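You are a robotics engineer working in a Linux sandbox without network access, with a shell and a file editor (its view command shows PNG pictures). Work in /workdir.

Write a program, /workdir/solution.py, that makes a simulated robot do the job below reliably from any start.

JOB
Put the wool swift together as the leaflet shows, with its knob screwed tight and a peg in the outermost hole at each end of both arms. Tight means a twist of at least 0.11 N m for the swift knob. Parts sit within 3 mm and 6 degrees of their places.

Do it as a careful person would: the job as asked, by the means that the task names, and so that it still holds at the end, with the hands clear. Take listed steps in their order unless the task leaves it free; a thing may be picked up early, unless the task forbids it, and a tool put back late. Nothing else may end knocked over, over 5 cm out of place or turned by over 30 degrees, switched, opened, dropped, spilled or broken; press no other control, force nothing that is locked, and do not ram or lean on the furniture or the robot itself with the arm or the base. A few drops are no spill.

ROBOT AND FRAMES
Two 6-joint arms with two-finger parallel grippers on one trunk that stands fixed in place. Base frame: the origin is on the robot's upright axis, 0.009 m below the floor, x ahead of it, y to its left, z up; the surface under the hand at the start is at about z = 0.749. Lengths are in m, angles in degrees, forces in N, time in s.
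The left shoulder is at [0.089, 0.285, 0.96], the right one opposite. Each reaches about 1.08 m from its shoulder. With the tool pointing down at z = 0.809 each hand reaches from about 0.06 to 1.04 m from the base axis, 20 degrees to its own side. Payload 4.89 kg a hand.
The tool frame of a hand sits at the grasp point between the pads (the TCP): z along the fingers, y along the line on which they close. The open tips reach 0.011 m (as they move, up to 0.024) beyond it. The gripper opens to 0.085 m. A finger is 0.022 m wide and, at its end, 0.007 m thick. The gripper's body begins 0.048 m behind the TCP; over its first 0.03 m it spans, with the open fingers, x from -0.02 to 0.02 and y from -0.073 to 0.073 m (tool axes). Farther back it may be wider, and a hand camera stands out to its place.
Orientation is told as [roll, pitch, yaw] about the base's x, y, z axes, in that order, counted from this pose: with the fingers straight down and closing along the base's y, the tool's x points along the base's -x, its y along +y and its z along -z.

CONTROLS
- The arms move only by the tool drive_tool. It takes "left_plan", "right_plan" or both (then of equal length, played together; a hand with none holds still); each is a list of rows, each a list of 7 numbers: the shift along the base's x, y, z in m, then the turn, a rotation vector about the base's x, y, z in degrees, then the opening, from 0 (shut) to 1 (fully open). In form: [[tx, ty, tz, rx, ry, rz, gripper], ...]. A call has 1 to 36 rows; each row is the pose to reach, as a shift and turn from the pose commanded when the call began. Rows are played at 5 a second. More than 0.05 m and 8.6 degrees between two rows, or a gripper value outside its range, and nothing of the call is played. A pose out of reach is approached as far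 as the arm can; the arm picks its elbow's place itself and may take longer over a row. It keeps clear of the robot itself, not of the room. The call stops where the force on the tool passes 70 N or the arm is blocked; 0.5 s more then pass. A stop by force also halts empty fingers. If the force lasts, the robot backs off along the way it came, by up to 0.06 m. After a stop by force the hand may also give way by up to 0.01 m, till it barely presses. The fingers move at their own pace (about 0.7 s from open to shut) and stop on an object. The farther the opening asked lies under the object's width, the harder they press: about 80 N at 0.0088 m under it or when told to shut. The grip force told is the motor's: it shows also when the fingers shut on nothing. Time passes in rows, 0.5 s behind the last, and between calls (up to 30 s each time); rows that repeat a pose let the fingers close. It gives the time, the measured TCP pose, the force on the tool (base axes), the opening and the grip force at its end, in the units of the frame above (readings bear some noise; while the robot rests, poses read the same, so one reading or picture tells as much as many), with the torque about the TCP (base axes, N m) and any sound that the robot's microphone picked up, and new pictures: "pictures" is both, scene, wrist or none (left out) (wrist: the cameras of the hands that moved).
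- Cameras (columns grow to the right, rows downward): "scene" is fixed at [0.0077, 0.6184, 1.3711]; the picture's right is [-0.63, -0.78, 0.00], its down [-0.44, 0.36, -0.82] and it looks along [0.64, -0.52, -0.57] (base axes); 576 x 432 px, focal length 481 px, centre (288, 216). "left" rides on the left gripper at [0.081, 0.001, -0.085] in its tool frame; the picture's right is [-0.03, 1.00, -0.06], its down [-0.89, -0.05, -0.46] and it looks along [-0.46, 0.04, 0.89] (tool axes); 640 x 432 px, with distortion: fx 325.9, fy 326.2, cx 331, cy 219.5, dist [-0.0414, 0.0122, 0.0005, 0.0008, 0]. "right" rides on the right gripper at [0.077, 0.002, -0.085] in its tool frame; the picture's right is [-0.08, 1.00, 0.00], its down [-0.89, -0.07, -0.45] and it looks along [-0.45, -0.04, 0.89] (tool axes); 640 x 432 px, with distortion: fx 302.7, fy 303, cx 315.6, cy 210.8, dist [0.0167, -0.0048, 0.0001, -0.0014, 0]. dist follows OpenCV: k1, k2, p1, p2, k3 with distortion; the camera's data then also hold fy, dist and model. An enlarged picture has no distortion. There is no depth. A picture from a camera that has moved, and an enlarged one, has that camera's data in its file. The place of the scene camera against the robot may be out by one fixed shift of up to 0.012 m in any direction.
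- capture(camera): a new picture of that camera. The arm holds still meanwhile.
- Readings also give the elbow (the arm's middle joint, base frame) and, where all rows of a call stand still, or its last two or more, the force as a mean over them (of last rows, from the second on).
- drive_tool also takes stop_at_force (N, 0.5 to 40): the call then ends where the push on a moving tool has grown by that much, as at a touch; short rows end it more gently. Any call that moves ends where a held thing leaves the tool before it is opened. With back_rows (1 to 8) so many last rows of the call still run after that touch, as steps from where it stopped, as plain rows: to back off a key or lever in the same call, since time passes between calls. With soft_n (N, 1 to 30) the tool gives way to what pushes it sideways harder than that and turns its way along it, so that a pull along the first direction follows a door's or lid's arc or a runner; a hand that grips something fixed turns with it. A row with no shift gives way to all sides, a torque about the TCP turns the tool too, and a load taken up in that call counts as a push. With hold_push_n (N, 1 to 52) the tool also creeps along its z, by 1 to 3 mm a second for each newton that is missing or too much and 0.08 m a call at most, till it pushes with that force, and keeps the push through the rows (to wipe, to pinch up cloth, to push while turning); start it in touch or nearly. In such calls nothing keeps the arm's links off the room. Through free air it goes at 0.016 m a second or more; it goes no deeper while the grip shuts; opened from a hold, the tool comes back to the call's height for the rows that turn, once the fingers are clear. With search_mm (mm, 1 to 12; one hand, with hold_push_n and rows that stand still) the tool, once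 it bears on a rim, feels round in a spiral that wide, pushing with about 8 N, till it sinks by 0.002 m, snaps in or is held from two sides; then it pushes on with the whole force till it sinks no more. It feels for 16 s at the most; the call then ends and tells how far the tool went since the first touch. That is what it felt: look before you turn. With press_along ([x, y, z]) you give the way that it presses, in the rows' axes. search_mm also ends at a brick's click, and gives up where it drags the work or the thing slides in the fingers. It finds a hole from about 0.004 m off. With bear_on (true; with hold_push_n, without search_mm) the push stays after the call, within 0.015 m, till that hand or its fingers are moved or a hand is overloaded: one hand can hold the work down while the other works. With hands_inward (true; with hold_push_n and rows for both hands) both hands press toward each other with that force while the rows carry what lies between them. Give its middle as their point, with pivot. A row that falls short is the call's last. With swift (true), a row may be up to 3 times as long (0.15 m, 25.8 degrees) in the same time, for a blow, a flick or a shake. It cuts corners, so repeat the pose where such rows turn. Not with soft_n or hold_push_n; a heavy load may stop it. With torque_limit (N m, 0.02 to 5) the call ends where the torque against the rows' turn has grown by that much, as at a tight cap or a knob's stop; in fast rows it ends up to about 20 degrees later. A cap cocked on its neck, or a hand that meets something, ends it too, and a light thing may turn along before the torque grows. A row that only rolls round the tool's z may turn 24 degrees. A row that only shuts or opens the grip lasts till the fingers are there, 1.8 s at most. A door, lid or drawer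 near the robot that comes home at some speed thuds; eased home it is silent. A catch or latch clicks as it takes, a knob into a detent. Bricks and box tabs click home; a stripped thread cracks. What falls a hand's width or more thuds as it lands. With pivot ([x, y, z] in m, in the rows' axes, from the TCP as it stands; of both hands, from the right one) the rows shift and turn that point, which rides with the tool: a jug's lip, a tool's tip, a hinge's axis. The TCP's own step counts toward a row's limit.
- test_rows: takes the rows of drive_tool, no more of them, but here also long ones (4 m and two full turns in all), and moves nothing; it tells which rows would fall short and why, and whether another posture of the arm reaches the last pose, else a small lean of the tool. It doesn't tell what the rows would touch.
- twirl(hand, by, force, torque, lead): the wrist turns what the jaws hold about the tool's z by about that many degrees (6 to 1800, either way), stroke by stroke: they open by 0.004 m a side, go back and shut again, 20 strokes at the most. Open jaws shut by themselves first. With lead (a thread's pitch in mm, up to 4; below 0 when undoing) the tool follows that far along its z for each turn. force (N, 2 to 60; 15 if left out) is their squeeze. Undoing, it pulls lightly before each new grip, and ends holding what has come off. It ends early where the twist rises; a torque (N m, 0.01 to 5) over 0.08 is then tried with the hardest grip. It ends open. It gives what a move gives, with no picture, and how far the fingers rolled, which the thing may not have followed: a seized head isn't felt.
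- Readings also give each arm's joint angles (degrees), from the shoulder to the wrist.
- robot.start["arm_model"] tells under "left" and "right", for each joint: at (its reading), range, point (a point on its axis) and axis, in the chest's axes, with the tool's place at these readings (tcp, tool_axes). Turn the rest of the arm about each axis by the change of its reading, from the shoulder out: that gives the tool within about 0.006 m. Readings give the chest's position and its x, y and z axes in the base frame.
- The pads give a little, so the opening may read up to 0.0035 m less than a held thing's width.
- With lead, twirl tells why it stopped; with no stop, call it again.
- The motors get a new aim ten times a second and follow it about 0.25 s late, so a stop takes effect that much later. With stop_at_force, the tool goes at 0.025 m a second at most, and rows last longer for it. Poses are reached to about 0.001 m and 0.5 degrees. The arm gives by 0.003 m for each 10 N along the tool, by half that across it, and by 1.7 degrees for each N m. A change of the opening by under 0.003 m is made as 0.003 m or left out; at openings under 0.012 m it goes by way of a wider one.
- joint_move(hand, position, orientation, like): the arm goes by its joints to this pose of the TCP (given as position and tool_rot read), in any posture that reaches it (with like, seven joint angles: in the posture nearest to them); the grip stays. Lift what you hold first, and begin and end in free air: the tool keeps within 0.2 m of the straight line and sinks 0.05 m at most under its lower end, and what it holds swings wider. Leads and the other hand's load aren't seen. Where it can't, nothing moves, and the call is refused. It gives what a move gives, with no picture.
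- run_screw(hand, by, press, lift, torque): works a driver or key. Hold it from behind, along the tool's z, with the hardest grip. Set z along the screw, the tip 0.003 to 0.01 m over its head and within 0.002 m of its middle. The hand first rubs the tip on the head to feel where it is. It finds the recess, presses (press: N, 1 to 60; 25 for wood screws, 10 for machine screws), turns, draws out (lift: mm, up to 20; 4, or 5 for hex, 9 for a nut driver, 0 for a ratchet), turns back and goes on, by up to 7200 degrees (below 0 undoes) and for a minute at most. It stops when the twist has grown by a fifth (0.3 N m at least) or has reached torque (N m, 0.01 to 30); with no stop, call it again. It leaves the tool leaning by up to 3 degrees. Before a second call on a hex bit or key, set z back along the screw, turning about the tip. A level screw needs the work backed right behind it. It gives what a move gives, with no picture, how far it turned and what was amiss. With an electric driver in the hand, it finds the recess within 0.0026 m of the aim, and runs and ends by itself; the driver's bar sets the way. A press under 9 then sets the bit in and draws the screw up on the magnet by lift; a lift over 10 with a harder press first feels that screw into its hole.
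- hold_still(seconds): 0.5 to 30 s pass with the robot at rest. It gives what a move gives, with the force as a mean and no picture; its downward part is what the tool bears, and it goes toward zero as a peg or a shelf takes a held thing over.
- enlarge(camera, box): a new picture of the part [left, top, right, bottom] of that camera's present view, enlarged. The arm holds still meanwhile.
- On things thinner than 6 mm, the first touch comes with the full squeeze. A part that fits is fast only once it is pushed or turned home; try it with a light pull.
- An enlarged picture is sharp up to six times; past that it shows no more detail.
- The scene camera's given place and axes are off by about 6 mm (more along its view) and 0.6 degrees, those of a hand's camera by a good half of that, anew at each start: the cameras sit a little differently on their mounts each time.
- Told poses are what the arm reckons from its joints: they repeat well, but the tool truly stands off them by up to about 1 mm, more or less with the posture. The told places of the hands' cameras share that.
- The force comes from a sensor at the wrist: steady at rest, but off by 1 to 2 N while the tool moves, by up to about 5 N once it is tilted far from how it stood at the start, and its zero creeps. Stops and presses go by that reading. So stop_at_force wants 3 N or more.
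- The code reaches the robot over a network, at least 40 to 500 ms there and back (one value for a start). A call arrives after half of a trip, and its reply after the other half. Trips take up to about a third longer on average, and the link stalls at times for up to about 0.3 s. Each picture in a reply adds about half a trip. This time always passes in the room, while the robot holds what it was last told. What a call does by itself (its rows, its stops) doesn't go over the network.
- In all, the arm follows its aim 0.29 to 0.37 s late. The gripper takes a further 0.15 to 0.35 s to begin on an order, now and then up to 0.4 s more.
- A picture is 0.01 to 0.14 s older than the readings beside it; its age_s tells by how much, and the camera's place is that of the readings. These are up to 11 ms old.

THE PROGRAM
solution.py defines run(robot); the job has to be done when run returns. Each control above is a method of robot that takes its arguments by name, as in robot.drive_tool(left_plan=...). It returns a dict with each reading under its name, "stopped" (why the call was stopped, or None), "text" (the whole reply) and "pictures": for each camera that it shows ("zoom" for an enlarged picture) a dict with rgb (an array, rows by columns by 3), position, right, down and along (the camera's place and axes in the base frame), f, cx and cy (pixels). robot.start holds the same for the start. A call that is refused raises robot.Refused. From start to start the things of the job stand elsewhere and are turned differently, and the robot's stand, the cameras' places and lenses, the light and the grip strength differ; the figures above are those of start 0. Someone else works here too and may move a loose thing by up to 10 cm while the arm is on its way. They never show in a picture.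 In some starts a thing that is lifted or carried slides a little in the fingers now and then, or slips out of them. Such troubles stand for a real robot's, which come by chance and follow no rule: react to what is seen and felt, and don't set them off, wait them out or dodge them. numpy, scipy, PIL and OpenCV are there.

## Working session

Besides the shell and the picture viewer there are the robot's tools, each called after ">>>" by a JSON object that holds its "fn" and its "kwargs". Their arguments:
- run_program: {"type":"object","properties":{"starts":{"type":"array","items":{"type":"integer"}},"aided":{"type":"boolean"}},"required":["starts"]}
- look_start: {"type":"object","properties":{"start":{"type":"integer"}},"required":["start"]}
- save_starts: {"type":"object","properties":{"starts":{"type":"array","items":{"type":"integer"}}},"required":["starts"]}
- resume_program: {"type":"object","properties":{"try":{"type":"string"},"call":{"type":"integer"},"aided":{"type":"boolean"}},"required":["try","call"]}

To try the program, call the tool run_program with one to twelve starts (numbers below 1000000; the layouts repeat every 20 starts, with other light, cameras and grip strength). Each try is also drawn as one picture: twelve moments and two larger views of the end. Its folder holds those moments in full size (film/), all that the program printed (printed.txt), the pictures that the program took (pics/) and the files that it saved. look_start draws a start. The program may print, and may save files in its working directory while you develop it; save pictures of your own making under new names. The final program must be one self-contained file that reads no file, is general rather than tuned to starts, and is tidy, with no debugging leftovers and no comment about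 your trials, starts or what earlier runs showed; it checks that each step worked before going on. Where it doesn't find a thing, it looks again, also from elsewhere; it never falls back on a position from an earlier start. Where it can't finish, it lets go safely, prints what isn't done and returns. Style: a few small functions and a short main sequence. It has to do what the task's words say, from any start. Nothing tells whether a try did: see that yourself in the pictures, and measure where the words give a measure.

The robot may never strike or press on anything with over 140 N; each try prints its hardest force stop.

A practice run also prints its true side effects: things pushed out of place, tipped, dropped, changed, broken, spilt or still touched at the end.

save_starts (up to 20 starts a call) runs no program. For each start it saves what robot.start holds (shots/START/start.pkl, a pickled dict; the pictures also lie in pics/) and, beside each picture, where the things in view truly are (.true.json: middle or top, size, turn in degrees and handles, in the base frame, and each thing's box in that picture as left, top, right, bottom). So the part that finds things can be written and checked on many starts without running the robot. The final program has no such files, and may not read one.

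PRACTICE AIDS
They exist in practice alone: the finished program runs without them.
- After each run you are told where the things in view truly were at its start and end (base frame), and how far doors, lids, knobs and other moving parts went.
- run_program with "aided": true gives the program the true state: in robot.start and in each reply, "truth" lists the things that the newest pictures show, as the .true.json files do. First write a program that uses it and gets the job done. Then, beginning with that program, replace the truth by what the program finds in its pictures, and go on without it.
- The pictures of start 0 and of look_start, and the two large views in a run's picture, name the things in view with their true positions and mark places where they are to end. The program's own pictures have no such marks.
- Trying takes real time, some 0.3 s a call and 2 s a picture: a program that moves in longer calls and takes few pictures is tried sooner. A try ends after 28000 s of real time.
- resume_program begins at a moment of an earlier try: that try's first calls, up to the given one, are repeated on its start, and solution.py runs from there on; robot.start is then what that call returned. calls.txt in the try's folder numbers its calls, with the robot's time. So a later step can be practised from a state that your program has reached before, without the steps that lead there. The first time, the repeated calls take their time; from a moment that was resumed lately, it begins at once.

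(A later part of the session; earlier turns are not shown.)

```bash
cd /workdir && for s in 5015 5019; do grep -m1 -B12 -A22 "TROUBLE in set_peg the arm end" runs/040_start$s/log.txt | grep -v TRUTH | cut -c1-190; echo; done
```

```text
 513 1043.6 r n=12 [ 0.5671 -0.4819  1.128 ] [0.1, -0.2, -96.4] w16.6 F [ 0.2 -0.4 -0.5] Tz -0.02  
 514 1048.3 r n=20 [ 0.8435 -0.2051  1.1281] [-0.1, 0.0, 51.1] w16.6 F [ 0.1 -0.1 -0.3] Tz -0.02  
 515 1050.0 r n=5 [ 0.8339 -0.1731  1.1278] [-0.1, 0.0, 80.3] w16.6 F [ 0.3 -0.5 -0.1] Tz -0.02  
 517 1051.9 r n=5 [ 0.7221 -0.0964  1.1282] [0.0, 0.0, 80.7] w16.6 F [ 0.5 -0.6 -0.3] Tz -0.03  
  FIT 112 arm end n=1 q=0.39 [ 0.8451 -0.0803  0.8246] d [1.3 0.  0. ] r [ 0.   0.  -0.2] yaw -9.7 s 1.030
  FIT 113 arm end n=1 q=0.40 [ 0.8445 -0.0824  0.83  ] d [ 1.1 -2.1 -0.1] r [-0.   0.  -0.7] yaw -10.1 s 1.030
  FIT 114 arm end n=1 q=0.39 [ 0.8441 -0.0845  0.8355] d [ 1.2 -4.3 -0. ] r [-0.   0.  -1.4] yaw -10.9 s 1.030
!! TROUBLE in set_peg the arm end was not seen where it should be
== let_go call 518
 519 1053.9 l n=4 [0.4196 0.5996 1.0797] [0.1, 0.0, -0.3] w49.0 F [ 0.3  0.  -1.5] Tz 0.0  
== set_down right peg call 519
== put right peg 0.7702576233653887 call 519
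 520 1058.6 r n=20 [ 0.5943 -0.4187  1.021 ] [0.2, -0.1, -66.8] w16.6 F [ 0.3  0.2 -0.3] Tz -0.01  
 521 1060.3 r n=5 [ 0.5682 -0.4827  0.9994] [0.2, -0.5, -96.3] w16.6 F [ 0.3 -0.1 -0.2] Tz -0.03  
 522 1065.2 r n=21 [ 0.5681 -0.482   0.9017] [-0.2, -0.2, -96.7] w16.6 F [ 0.5 -0.1 -0.3] Tz -0.01 {'stop_at_force': 5} 
  FIT 115 peg n=1 q=0.78 [ 0.5687 -0.4824  0.9136] d [-0.   0.6 -0.2] r [-0.3  0.  -0. ] yaw -96.7 s 1.030
  FIT 116 peg n=1 q=0.79 [ 0.5683 -0.484   0.9117] d [ 1.6  0.4 -2. ] r [-0.2  0.5 -0. ] yaw -96.7 s 1.030
  FIT 117 peg n=1 q=0.55 [ 0.5684 -0.4827  0.9051] d [0.3 0.3 1.3] r [-0.2 -1.6  0. ] yaw -96.7 s 1.030
  FIT 118 peg n=1 q=0.52 [ 0.5678 -0.4861  0.9017] d [3.8 0.1 7.9] r [-0.2 -0.5  0. ] yaw -96.7 s 1.030
 524 1067.7 r n=5 [ 0.5682 -0.4823  0.8836] [0.4, -0.1, -96.3] w16.6 F [ 0.1 -0.4  0.3] Tz 0.0 {'stop_at_force': 5} 
 525 1069.3 r n=4 [ 0.5678 -0.4813  0.8835] [0.4, -0.1, -96.3] w16.6 F [ 0.7  0.  -0.4] Tz -0.01  
 526 1070.8 r n=4 [ 0.5674 -0.482   0.8832] [0.4, -0.1, -96.3] w16.6 F [ 0.8 -0.3 -0.3] Tz -0.03  
 527 1071.7 r n=1 [ 0.5674 -0.4819  0.8831] [0.4, -0.1, -96.3] w16.6 F [ 0.8 -0.3 -0.3] Tz -0.03  

 598 1280.5 r n=11 [ 0.7937 -0.5306  0.8404] [0.0, 0.1, -26.2] w31.6 F [-0.2 -0.2  0.4] Tz 0.02 {'stop_at_force': 5} 
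 599 1282.8 r n=4 [ 0.7936 -0.5305  0.8405] [-0.4, -0.2, -26.2] w15.6 F [-0.2 -0.3  0.6] Tz 0.02  
 600 1286.2 r n=12 [ 0.7934 -0.5307  1.114 ] [-0.4, -0.2, -26.2] w15.6 F [-0.3 -0.5 -0.8] Tz 0.0  
 601 1289.8 r n=13 [ 0.556  -0.133   1.1133] [0.5, 0.1, -5.1] w15.6 F [ 0.5 -0.9 -0.1] Tz 0.02  
 603 1292.5 r n=7 [0.6011 0.07   1.0258] [0.1, 0.0, -5.2] w15.6 F [ 0.3 -0.6  0.2] Tz 0.01  
  FIT 181 arm end n=1 q=0.06 [ 0.5984 -0.0191  0.8117] d [1.3 4.2 0. ] r [0.  0.  2.8] yaw 87.5 s 0.949
  FIT 182 arm end n=1 q=0.04 [ 0.5965 -0.0205  0.8167] d [-0.2  6.  -0. ] r [ 0.  -0.   2.9] yaw 87.6 s 0.949
  FIT 183 arm end n=1 q=0.03 [ 0.5974 -0.0207  0.8217] d [-0.1  5.  -0. ] r [-0. -0. -1.] yaw 83.7 s 0.949
!! TROUBLE in set_peg the arm end was not seen where it should be
== let_go call 604
 605 1294.9 l n=4 [0.4194 0.5998 1.0801] [0.3, 0.2, 0.2] w46.4 F [ 1.   0.9 -0.8] Tz 0.0  
== set_down right peg call 605
== put right peg 0.7625835189044055 call 605
 606 1296.9 r n=5 [0.6012 0.0698 1.114 ] [0.0, 0.0, -5.2] w15.6 F [ 0.  -0.4 -0.6] Tz 0.0  
 607 1301.2 r n=17 [ 0.7928 -0.531   1.1139] [-0.8, -0.2, -26.1] w15.6 F [0.1 0.1 0.3] Tz 0.0  
 608 1309.4 r n=36 [ 0.7939 -0.5305  0.9344] [-0.2, -0.3, -26.1] w15.6 F [-0.3 -0.4  1. ] Tz 0.02 {'stop_at_force': 5} 
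 609 1312.5 r n=11 [ 0.7942 -0.5304  0.8847] [-0.2, -0.3, -26.1] w15.6 F [-0.1 -0.1  0.6] Tz 0.03 {'stop_at_force': 5} 
  FIT 184 peg n=1 q=0.82 [ 0.7944 -0.5305  0.897 ] d [ 0.  -0.   0.1] r [ 0.3 -0.   0. ] yaw -26.1 s 0.949
  FIT 185 peg n=1 q=0.82 [ 0.7942 -0.5304  0.8972] d [-0.2 -0.   0.3] r [ 0.3 -0.1 -0. ] yaw -26.1 s 0.949
  FIT 186 peg n=1 q=0.62 [ 0.793  -0.5297  0.8891] d [-1.6  0.   2.2] r [ 0.3 -2.9 -0. ] yaw -26.1 s 0.949
  FIT 187 peg n=1 q=0.65 [ 0.7953 -0.531   0.8866] d [ 1.1 -0.1  9.6] r [ 0.3 -2.1  0. ] yaw -26.1 s 0.949
 611 1315.6 r n=5 [ 0.794  -0.5304  0.8668] [-0.6, -0.5, -26.6] w15.6 F [ 0.  -0.5  0.6] Tz 0.0 {'stop_at_force': 5} 
 612 1317.5 r n=4 [ 0.7922 -0.5307  0.8662] [-0.8, -0.1, -26.6] w15.6 F [ 0.3 -0.5  0.6] Tz 0.02  
```

```bash
cd /workdir && ls src work runs | head -120 && wc -l src/*.py && cat src/a_head.py src/b_shapes.py
```

```text
runs:
002_start0
003_start0
004_start0
005_start0
006_start0
007_start0
008_start0
009_start0
010_start0
011_start0
011_start1
011_start2
011_start3
011_start4
011_start5
012_start0
012_start1
012_start2
012_start3
012_start4
012_start5
012_start6
012_start7
012_start8
012_start9
013_start10
013_start11
013_start12
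013_start13
013_start14
013_start15
013_start16
013_start17
013_start18
013_start19
014_start0
015_start21
015_start22
015_start23
015_start24
015_start25
015_start26
015_start27
015_start28
015_start29
015_start30
016_start31
016_start32
016_start33
016_start34
016_start35
016_start36
016_start37
016_start38
016_start39
017_start0
017_start1
017_start17
017_start2
017_start4
017_start8
018_start0
018_start1
018_start17
018_start2
018_start4
018_start8
019_start8
020_start8
021_start0
022_start40
022_start41
022_start42
022_start43
022_start44
022_start45
022_start46
022_start47
022_start48
022_start49
022_start50
022_start51
023_start43
024_start43
025_start45
026_start45
027_start45
033_start46
033_start5008
033_start5017
033_start5024
033_start5036
033_start5050
033_start5058
033_start5067
033_start5068
033_start5074
033_start5090
033_start5099
034_start0
034_start1
034_start2
034_start5074
035_start1
035_start2
035_start3
036_start46
036_start5001
036_start5002
036_start5003
036_start5005
036_start5009
036_start5011
036_start5012
036_start5024
036_start5036
036_start5058
036_start5074
037_start5000
   88 src/a_head.py
  137 src/b_shapes.py
  134 src/c_fit.py
  128 src/d_map.py
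  192 src/e_hand.py
  222 src/f_bench.py
  168 src/g_handling.py
   92 src/g_zfallen.py
  179 src/h_job.py
   70 src/z_debug.py
 1410 total
"""Put the wool swift together: feet, spacer, washer, arms, washer, knob and four pegs.

The hand cameras map the table. Each part is measured by fitting its outline to close-ups, where
it lies and again in the fingers, and is then lowered under a force guard. Units: m, degrees, N.
"""
from contextlib import suppress
from dataclasses import dataclass, replace
from functools import partial
from itertools import product

import cv2
import numpy as np
from scipy import ndimage
from scipy.optimize import least_squares
from scipy.spatial import cKDTree
from scipy.spatial.transform import Rotation

MM = 0.001
UP = np.array([0.0, 0.0, 1.0])
FULL_OPENING = 0.085
FINGER_TIP = 0.024      # how far the tips reach beyond the TCP
FINGER_GAP = 0.008      # left between a thing and each opened finger
PITCH = 1.25 * MM       # of the spindle's thread
LEAN = 35               # how far a hand on the table can lean to its camera's side
TIGHT = 0.25            # N m, well over the twist asked for

# The kit's proportions in mm; the cameras measure its actual scale. Length, width and height:
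SIZES = {
    "spindle foot": (260, 44, 20), "cross foot": (260, 44, 20), "spindle": (8, 8, 72),
    "lower arm": (420, 32, 16), "upper arm": (420, 32, 16), "arm end": (40, 32, 16),
    "peg block": (200, 50, 23), "block end": (50, 50, 23), "washer rest": (110, 44, 8),
    "spacer": (40, 40, 34), "fallen spacer": (40, 34, 40), "washer": (32, 32, 5), "fallen washer": (32, 6, 25),
    "knob": (31, 31, 22), "fallen knob": (32, 24, 25), "peg": (16, 16, 95), "fallen peg": (110, 13, 15),
}
BORE, TENON, PEG_CIRCLE, WASHER_POST = 4.45, 15, 190, 16
# Round things: their corners (radius, depth) from the top down, and the rims and walls that show.
PROFILES = {
    "spindle": ([(2.9, 0), (4, 1.2), (4, 10)], [0, 1], [1]),
    "spacer": ([(20, 0.9), (20, 33.5)], [0, 1], [0]),
    "washer": ([(16, 0.5), (16, 4.6)], [0, 1], []),
    "knob": ([(13.1, 0), (17, 3.2), (17, 16.2), (11, 18), (11, 22), (4, 22.01)], [0, 1, 2, 4, 5], []),
    "peg": ([(4, 0), (8.5, 5.1), (8.5, 11.4), (6.5, 16), (6.5, 85.5), (7.4, 88.8), (7.4, 95), (4, 95.01), (4, 109)],
            [0, 1, 6, 8], [1, 3, 5]),
}
# The angles from upright at which round parts may come to rest after a fall.
TILTS = {"washer": (0, 25, 50, 90), "spacer": (0, 90), "knob": (0, 90, 180), "peg": (78, 90, 102)}
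FEET, ARMS = ("spindle foot", "cross foot"), ("lower arm", "upper arm")
BARS = FEET + ARMS
STACK = (*FEET, "spacer", "washer", *ARMS, "washer", "knob")


class Trouble(Exception):
    """A step did not work as it should."""


class Slip(Trouble):
    """A part has left the fingers."""


def wrap(angle, period=360):
    return (angle + period / 2) % period - period / 2


def spin(vector):
    return Rotation.from_rotvec(vector, degrees=True).as_matrix()


def axes(roll, pitch, yaw):
    return Rotation.from_euler("xyz", [roll, pitch, yaw], degrees=True).as_matrix()


def heading(yaw):
    return spin(yaw * UP)[:, 0]


def bearing(vector):
    return np.degrees(np.arctan2(vector[1], vector[0]))


def span(vectors):
    """Level length."""
    return np.hypot(vectors[..., 0], vectors[..., 1])


def box_points(low, high, pitch=6 * MM):
    sides = [np.linspace(a, b, int(np.ceil((b - a) / pitch)) + 1) for a, b in zip(low, high)]
    return np.stack(np.meshgrid(*sides), -1).reshape(-1, 3)


# ---------------------------------------------------------------- shapes

@dataclass(eq=False)
class Thing:
    """A thing with the middle of its top face, its axes and its scale."""
    kind: str
    pos: np.ndarray
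    rot: np.ndarray
    scale: float = 1.0

    @property
    def mm(self):
        return self.scale * MM

    @property
    def size(self):
        return np.array(SIZES[self.kind]) * self.mm

    @property
    def yaw(self):
        return bearing(self.rot[:, 0])

    @property
    def tilt(self):
        return np.degrees(np.arctan2(span(self.rot[:, 2]), self.rot[2, 2]))

    @property
    def middle(self):
        return (self.pos + self.base) / 2

    @property
    def base(self):
        """The middle of its lower end."""
        return self.placed(-(self.size[2] + TENON * self.mm * (self.kind == "peg")) * UP)

    def placed(self, points):
        return self.pos + points @ self.rot.T

    def local(self, points):
        return (points - self.pos) @ self.rot

    def turned(self, angle):
        return replace(self, rot=spin(angle * UP) @ self.rot)

    def raised(self, height):
        return replace(self, pos=self.pos + height * UP)

    def standing_at(self, z):
        return self.raised(z - self.base[2])

    def upright(self):
        return replace(self, rot=spin(self.yaw * UP))

    def beside(self, kind, x=0, z=0):
        """Another thing of the kit, so many mm along and above this one."""
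        return replace(self, kind=kind, pos=self.placed(np.array([x, 0, z]) * self.mm))

    def moved_with(self, before, after):
        """The thing as it rides along with another one."""
        return replace(self, pos=after.placed(before.local(self.pos)), rot=after.rot @ before.rot.T @ self.rot)

    def changed(self, by):
        """The thing shifted (mm) and turned (degrees) in its own axes and scaled (%) by seven numbers."""
        return Thing(self.kind, self.placed(by[:3] * MM), self.rot @ spin(by[3:6]), self.scale + by[6] / 100)

    def distance(self, points):
        """How far the points are from the thing, seen from above."""
        offsets = abs(self.upright().local(points))
        if self.kind in PROFILES:
            return span(offsets) - self.size[0] / 2
        return span(np.maximum(offsets - self.size / 2, 0))

    def bulk(self):
        """Points that fill the thing."""
        points = box_points(self.size * (-0.5, -0.5, -1), self.size * (0.5, 0.5, 0))
        return self.placed(points[span(points) < self.size[0] / 2 + 3 * MM])


def line(a, b, count):
    """An edge as short strokes, each a pair of points."""
    steps = (np.arange(count)[:, None, None] + np.array([[0.5], [0.51]])) / count
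    return np.array(a) + steps * np.subtract(b, a)


def ring(radius, z, count=48, lobes=0.0):
    angle = (np.arange(count)[:, None] + np.array([0, 0.01])) * 2 * np.pi / count
    radius = radius * (1 - lobes * np.sin(4 * angle) ** 2)
    return np.stack([radius * np.cos(angle), radius * np.sin(angle), np.full_like(angle, z)], -1)


def round_shape(kind, eye):
    """The edges of a round thing as seen from the eye, and a test for being inside it."""
    corners, rims, walls = PROFILES[kind]
    radii, depths = np.transpose(corners)
    lobes = 0.095 * (kind == "knob")
    edges = [ring(radii[rim], -depths[rim], lobes=lobes * (radii[rim] == radii.max())) for rim in rims]
    if kind in ("spacer", "washer"):
        edges.append(ring(BORE + (1.15 if kind == "washer" else 0.85), 0, 24))
    for wall, side in product(walls, (-1, 1)):
        graze = np.degrees(np.arccos(min(1, radii[wall] / span(eye))))
        flank = radii[wall] * heading(bearing(eye) + side * graze)
        count = int(4 * np.sqrt(depths[wall + 1] - depths[wall]))
        edges.append(line(flank - depths[wall] * UP, flank - depths[wall + 1] * UP, count))
    return np.concatenate(edges), lambda p: span(p) < np.interp(-p[..., 2], depths, radii * (1 - lobes), 0, 0)


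def bar_shape(kind, _eye):
    """The edges of the notched middle of a bar, and a test for being inside it."""
    _, width, height = SIZES[kind]
    half, end = width / 2, 90
    notched, plain = (0, -height) if kind in ("spindle foot", "lower arm") else (-height, 0)
    edges = [] if kind == "spindle foot" else [ring(BORE, max(plain, -height / 2), 40)]
    for y in (-half, half):
        edges += [line((-end, y, plain), (end, y, plain), 48),
                  line((-end, y, notched), (-half, y, notched), 20),
                  line((half, y, notched), (end, y, notched), 20),
                  line((-half, y, -height / 2), (half, y, -height / 2), 12),
                  line((y, -half, notched), (y, half, notched), 16)]

    def inside(p):
        notch = (abs(p[..., 0]) < half) & (abs(p[..., 2] - notched) < height / 2)
        return (abs(p[..., 1]) < half) & (abs(p[..., 2] + height / 2) < height / 2) & ~notch
    return np.concatenate(edges), inside


def end_shape(kind, _eye):
    """The edges round the outermost hole of an arm or of the peg block."""
    end, half, _ = np.divide(SIZES[kind], 2)
    edges = [ring(BORE, 0), line((end, -half, 0), (end, half, 0), 16)]
    edges += [line((-end, y, 0), (end, y, 0), 16) for y in (-half, half)]
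    return np.concatenate(edges), lambda p: p[..., 2] < 0


SHAPES = {**dict.fromkeys(PROFILES, round_shape), **dict.fromkeys(BARS, bar_shape),
          "arm end": end_shape, "block end": end_shape}
```

```bash
cd /workdir && cat src/c_fit.py src/d_map.py
```

```text
# ---------------------------------------------------------------- measuring in close-ups

class View:
    """A picture without distortion; mount is the camera's error, shared by all of its pictures."""

    def __init__(self, picture, mount):
        self.picture, self.mount = picture, mount
        self.focal = np.array([picture["f"], picture.get("fy", picture["f"])])
        self.centre = np.array([picture["cx"], picture["cy"]])
        self.rgb = picture["rgb"]
        if "dist" in picture:
            lens = np.vstack([np.column_stack([np.diag(self.focal), self.centre]), UP])
            self.rgb = cv2.undistort(self.rgb, lens, np.array(picture["dist"], float))
        self.smooth = cv2.GaussianBlur(self.rgb.astype(np.float32), (0, 0), 1.0)

    def pose(self):
        told = np.column_stack([self.picture[name] for name in ("right", "down", "along")])
        return self.picture["position"] + told @ self.mount[:3] * MM, told @ spin(self.mount[3:])

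    @property
    def eye(self):
        return self.pose()[0]

    def project(self, points):
        eye, rot = self.pose()
        seen = (points - eye) @ rot
        return self.centre + self.focal * seen[..., :2] / np.maximum(seen[..., 2:], MM)

    def shows(self, pixels, margin=4):
        return np.all((pixels > margin) & (pixels < np.array(self.rgb.shape[1::-1]) - margin), -1)

    def pixels_per_mm(self, point):
        return self.focal[0] * MM / np.linalg.norm(point - self.eye)

    def edge_field(self):
        """Thin edges, as vectors at twice the angle of their normals, so that polarity drops out."""
        gx, gy = (cv2.Sobel(self.smooth, -1, *order) / 8 for order in ((1, 0), (0, 1)))
        field = np.dstack([(gx * gx - gy * gy).sum(2), 2 * (gx * gy).sum(2)])
        field = cv2.GaussianBlur(field, (0, 0), 1.0)
        strength = np.sqrt(np.linalg.norm(field, axis=2))
        floor = 5 * np.median(strength) + 1
        return field / (cv2.dilate(strength, np.ones((7, 7))) ** 2 + floor ** 2)[..., None], floor


def sample(image, pixels):
    flat = pixels.reshape(len(pixels), -1, 2).astype(np.float32)
    values = cv2.remap(image, flat, None, cv2.INTER_LINEAR, borderMode=cv2.BORDER_REPLICATE)
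    return values.reshape(*pixels.shape[:-1], -1)


def outline(thing, view):
    """Pixels and normals of the thing's visible edges, and how the pixels follow its seven numbers."""
    eye = thing.local(view.eye) / thing.mm
    strokes, inside = SHAPES[thing.kind](thing.kind, eye)
    rays = strokes[:, 0] + np.geomspace(0.002, 0.5, 20)[:, None, None] * (eye - strokes[:, 0])
    drawn, *nudged = (view.project(other.placed(strokes * other.mm))
                      for other in (thing, *map(thing.changed, 0.01 * np.eye(7))))
    keep = ~inside(rays).any(0) & view.shows(drawn[:, 0])
    along = (drawn[:, 1] - drawn[:, 0])[keep]
    normals = along[:, ::-1] * (1, -1) / (np.linalg.norm(along, axis=1, keepdims=True) + 1e-12)
    return drawn[keep, 0], normals, np.stack(nudged - drawn, -1)[keep, 0] * 100


def search(thing, views, fields, spread):
    """Rough fit: a shrinking swarm of guesses, scored on less and less blurred edges."""
    random = np.random.default_rng(0)
    outlines = [outline(thing, view) for view in views]
    best = np.zeros((1, 7))
    for share in (1, 0.3, 0.15, 0.08, 0.04):
        guesses = best[random.integers(len(best), size=4000)] + random.normal(size=(4000, 7)) * spread * share
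        guesses[:len(best)] = best
        score = -0.004 * ((guesses / np.maximum(spread, 1e-6)) ** 2).sum(1)
        for view, field, (pixels, normals, slopes) in zip(views, fields, outlines):
            if len(pixels):
                blur = max(2.0, 0.15 * share * max(spread[:3].max(), 4) * view.pixels_per_mm(thing.pos))
                doubled = np.column_stack([normals[:, 0] ** 2 - normals[:, 1] ** 2, 2 * normals.prod(1)])
                shifted = pixels + np.tensordot(guesses, slopes, (1, 2))
                found = sample(cv2.GaussianBlur(field, (0, 0), blur), shifted)
                score += (found * doubled).sum(2).mean(1) * blur / 1.5 / len(views)
        best = guesses[np.argsort(-score)[:int(10 + 60 * share)]]
    return best[0]


def nearest_edges(view, pixels, normals, reach, floor):
    """How far along each normal the nearest clear edge lies, in pixels, and how clear it is."""
    steps = np.arange(-int(reach) - 2, int(reach) + 3)
    along = np.arange(-3, 4, 1.5)[:, None] * (normals[:, ::-1] * (1, -1))[:, None, None]
    strips = sample(view.smooth, pixels[:, None, None] + steps[:, None, None] * normals[:, None, None] + along)
    slope = np.linalg.norm(np.gradient(strips.mean(2), axis=1), axis=2)
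    before, here, after = slope[:, :-2], slope[:, 1:-1], slope[:, 2:]
    clear = (here >= before) * (here > after) * here ** 2 / (here ** 2 + floor ** 2)
    best = np.argmax(clear * here ** 0.3 * np.exp(-(steps[1:-1] / reach) ** 2), 1)
    before, here, after, clear = (a[np.arange(len(best)), best] for a in (before, here, after, clear))
    return steps[1:-1][best] + np.clip((after - before) / (4 * here - 2 * before - 2 * after + 1e-6), -1, 1), clear


def fit(thing, views, shift=(0, 0, 0), turn=(0, 0, 0), scale=0):
    """Fit the thing's outline to the views, given how far off it may be (mm, degrees, %).

    Returns the fitted thing and the share of its outline that lies on edges in the worst view.
    """
    spread = np.array([*shift, *turn, scale], float)
    fields, floors = zip(*(view.edge_field() for view in views))
    change = search(thing, views, fields, spread)
    thing, change = thing.changed(change), change / np.maximum(spread, 1e-9)
    for reach_mm in (1.2, 0.9, 0.7, 0.5, 0.5):
        matrix, vector, support = np.eye(7), -change, []
        for view, floor in zip(views, floors):
            pixels, normals, slopes = outline(thing, view)
            if len(pixels) < 20:
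                return thing, 0.0
            reach = max(2.5, reach_mm * view.pixels_per_mm(thing.pos))
            gaps, clear = nearest_edges(view, pixels, normals, reach, floor / 2)
            weights = clear / (1 + (2.5 * gaps / reach) ** 2) ** 2
            rows = np.einsum("nk,nkp->np", normals, slopes) * spread
            matrix = matrix + rows.T * weights @ rows / reach ** 2
            vector = vector + rows.T * weights @ gaps / reach ** 2
            support.append(np.mean((clear > 0.4) & (abs(gaps) < 0.6 * reach)))
        step = np.linalg.solve(matrix, vector)
        thing, change = thing.changed(step * spread), change + step
    return thing, min(support)


def best_fit(views, guesses, **spread):
    return max((fit(guess, views, **spread) for guess in guesses), key=lambda found: found[1])


def measure(views, *guesses, least=0.3, **spread):
    """The thing fitted to the views, which have to show it."""
    thing, support = best_fit(views, guesses, **spread)
    if support < least:
        raise Trouble(f"the {thing.kind} was not seen where it should be")
    return thing


# ---------------------------------------------------------------- the table from above

CELL = 2 * MM
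GRID = np.dstack(np.meshgrid(np.arange(0.28, 1.12, CELL), np.arange(-0.84, 0.84, CELL), 0.0, indexing="ij"))


def table_colours(view, z, step=1):
    """The view laid on the level z, as log colours less the table's own, and a weight for each cell."""
    points = GRID[::step, ::step] + z * UP
    pixels, rays = view.project(points), points - view.eye
    seen = view.shows(pixels, 10)
    colours = np.log(sample(view.rgb, pixels) + np.float32(8))
    central = colours[seen & (span(points - GRID.mean((0, 1))) < 0.45)]
    greenest = central[np.argsort(central[:, 0] - central[:, 1])[:len(central) // 2]]
    return colours - np.median(greenest, 0), seen * (rays[..., 2] / np.linalg.norm(rays, axis=2)) ** 12


def blend(layers, weights):
    return np.einsum("vij...,vij->ij...", layers, weights / (np.sum(weights, 0) + 1e-9))


def table_outline(red, seen):
    green = ndimage.binary_opening(seen & (red < 0.08), iterations=2)
    labels = ndimage.label(green)[0]
    areas = np.bincount(labels[green], minlength=1)
    cells = np.argwhere((areas >= 0.15 * areas.max())[labels])
    return cv2.fillConvexPoly(np.zeros(red.shape), cv2.convexHull(cells[:, ::-1]), 1) > 0


def parts_level(views):
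    """The level at which the views of the things on the table agree best."""
    def disagreement(z):
        colours, weights = map(np.array, zip(*(table_colours(view, z, 3) for view in views)))
        reds, weights = colours[..., 0] - colours[..., 1], (weights > 0.01) * 1.0
        red = blend(reds, weights)
        table = ndimage.binary_erosion(table_outline(red, weights.any(0)), iterations=4)
        return blend(abs(reds - red), weights)[table].mean()
    return min(np.arange(0.72, 0.80, 0.004), key=disagreement)


def colour_layers(mosaic, table):
    """How far each cell has the colours of the kit. What is beyond the table counts as wood."""
    def ramp(values, low, high):
        return np.clip((values - low) / (high - low), 0, 1)
    red, green, blue = np.moveaxis(mosaic, 2, 0)
    wood = ramp((red - blue) / np.clip(ndimage.maximum_filter(red - blue, 9), 0.3, 0.6), 0.35, 0.75)
    dark = ramp(-green, 0.05, 0.8)
    layers = {"wood": np.maximum(wood, ~table), "brown": wood * dark, "white": (1 - wood) * ramp(blue, 0, 0.8),
              "black": (1 - wood) * dark * ramp(red - green, 0, 0.12)}
    return {name: ndimage.gaussian_filter(layer, 0.7) for name, layer in layers.items()}


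def template(kind):
    """How a thing shows from above: weighted groups of points (mm) in the map's layers."""
    half, side, _ = np.divide(SIZES[kind], 2)

    def grid(xs, ys):
        return np.array([(x, y, 0) for x in xs for y in ys])

    def circles(*shares):
        return np.concatenate([ring(share * half, 0, 16)[:, 0] for share in shares])
    colour = {"washer": "white", "knob": "black"}.get(kind.split()[-1], "brown")
    if kind == "washer":
        return [(colour, circles(0.55, 0.8), 1), (colour, circles(0.06, 1.2, 1.25, 1.3), -1)]
    if kind in ("spacer", "knob"):
        return [(colour, circles(0.45, 0.75), 1), (colour, circles(1.45), -1)]
    along, across = np.linspace(-0.95, 0.95, 14) * half, np.array([-0.6, 0, 0.6]) * side
    body, beside = ("wood", -0.7) if colour == "brown" else (colour, -1.3)
    return [(body, grid(along, across), 1), (body, grid(along, (-side - 6, side + 6)), beside),
            (body, grid((4 - half, half - 4), across), 0.3), (body, grid((-4 - half, half + 4), across), -0.3),
            (colour, grid(along, across), -0.3 if kind in BARS else 0.3)]


def on_map(layer, places, points, yaw):
    """The layer's values at points that are turned by the yaw and laid round each of the places."""
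    cells = ((places - GRID[0, 0]) / CELL)[:, None, 1::-1] + (points @ spin(yaw * UP).T / CELL)[:, 1::-1]
    return sample(layer, cells)[..., 0]


def outside(things, places, margin):
    """Those of the places that lie neither under nor over one of the things."""
    for thing in things:
        places = places[thing.distance(places) > margin]
    return places


class TableMap:
    """A mosaic of the table top at the height z, in which things are found by colour and outline."""

    def __init__(self, views, z):
        colours, weights = map(np.array, zip(*(table_colours(view, z + 0.015) for view in views)))
        mosaic = blend(colours, weights)
        table = table_outline(mosaic[..., 0] - mosaic[..., 1], weights.any(0))
        self.z, self.layers = z, colour_layers(mosaic, table)
        self.inland = ndimage.distance_transform_edt(ndimage.binary_erosion(table)) * CELL
        smooth = ndimage.gaussian_filter(colours, (0, 1, 1, 0))
        edges = np.linalg.norm(np.hypot(*np.gradient(smooth, axis=(1, 2))), axis=3) > 0.05
        agreed = blend(ndimage.maximum_filter(edges, (1, 9, 9)), (weights > 0) * 1.0) > 0.7
        self.busy = GRID[::2, ::2][((agreed | (self.layers["wood"] > 0.5)) & (self.inland > 0.02))[::2, ::2]]

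    def clutter(self, things):
        """Points on walls round whatever else stands on the table, such as the leaflet."""
        mask = np.zeros(GRID[::2, ::2].shape[:2], bool)
        mask[tuple(np.rint((outside(things, self.busy, 0.03) - GRID[0, 0]) / CELL / 2).astype(int).T[:2])] = True
        mask = ndimage.binary_opening(ndimage.binary_closing(mask, iterations=2), np.ones((8, 8)))
        rim = GRID[::2, ::2][mask & ~ndimage.binary_erosion(mask)]
        return (rim[:, None] + np.arange(self.z, self.z + 0.15, 0.015)[:, None] * UP).reshape(-1, 3)

    def find(self, kind, places, scales, known=()):
        """The best match for this kind of thing near one of the places, apart from the known things."""
        groups, (length, width, height) = template(kind), SIZES[kind]
        unknown = np.all([thing.distance(GRID) > 0.002 + 0.3 * max(0, thing.pos[2] - self.z - 0.025)
                          for thing in known], 0)
        layers = {name: layer * unknown for name, layer in self.layers.items()}

        def match(yaw, scale):
            scores = sum(weight * on_map(layers[layer], places, points * scale * MM, yaw).mean(1)
                         for layer, points, weight in groups)
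            return scores.max(), np.argmax(scores), yaw, scale
        trials = product(range(0, 180, 4 if length > width else 180), scales[:1])
        for reach, turn in ((0.15 * length * MM, 1.0), (0.004, 0.3), (0, 0)):
            self.score, index, yaw, scale = max(match(*trial) for trial in trials)
            thing = Thing(kind, places[index], spin(yaw * UP), scale)
            places = thing.placed(box_points((-reach, -0.004, 0), (reach, 0.004, 0), CELL))
            trials = product(yaw + turn * np.arange(-3, 4), scales)
        return thing.raised(self.z + height * thing.mm)
```

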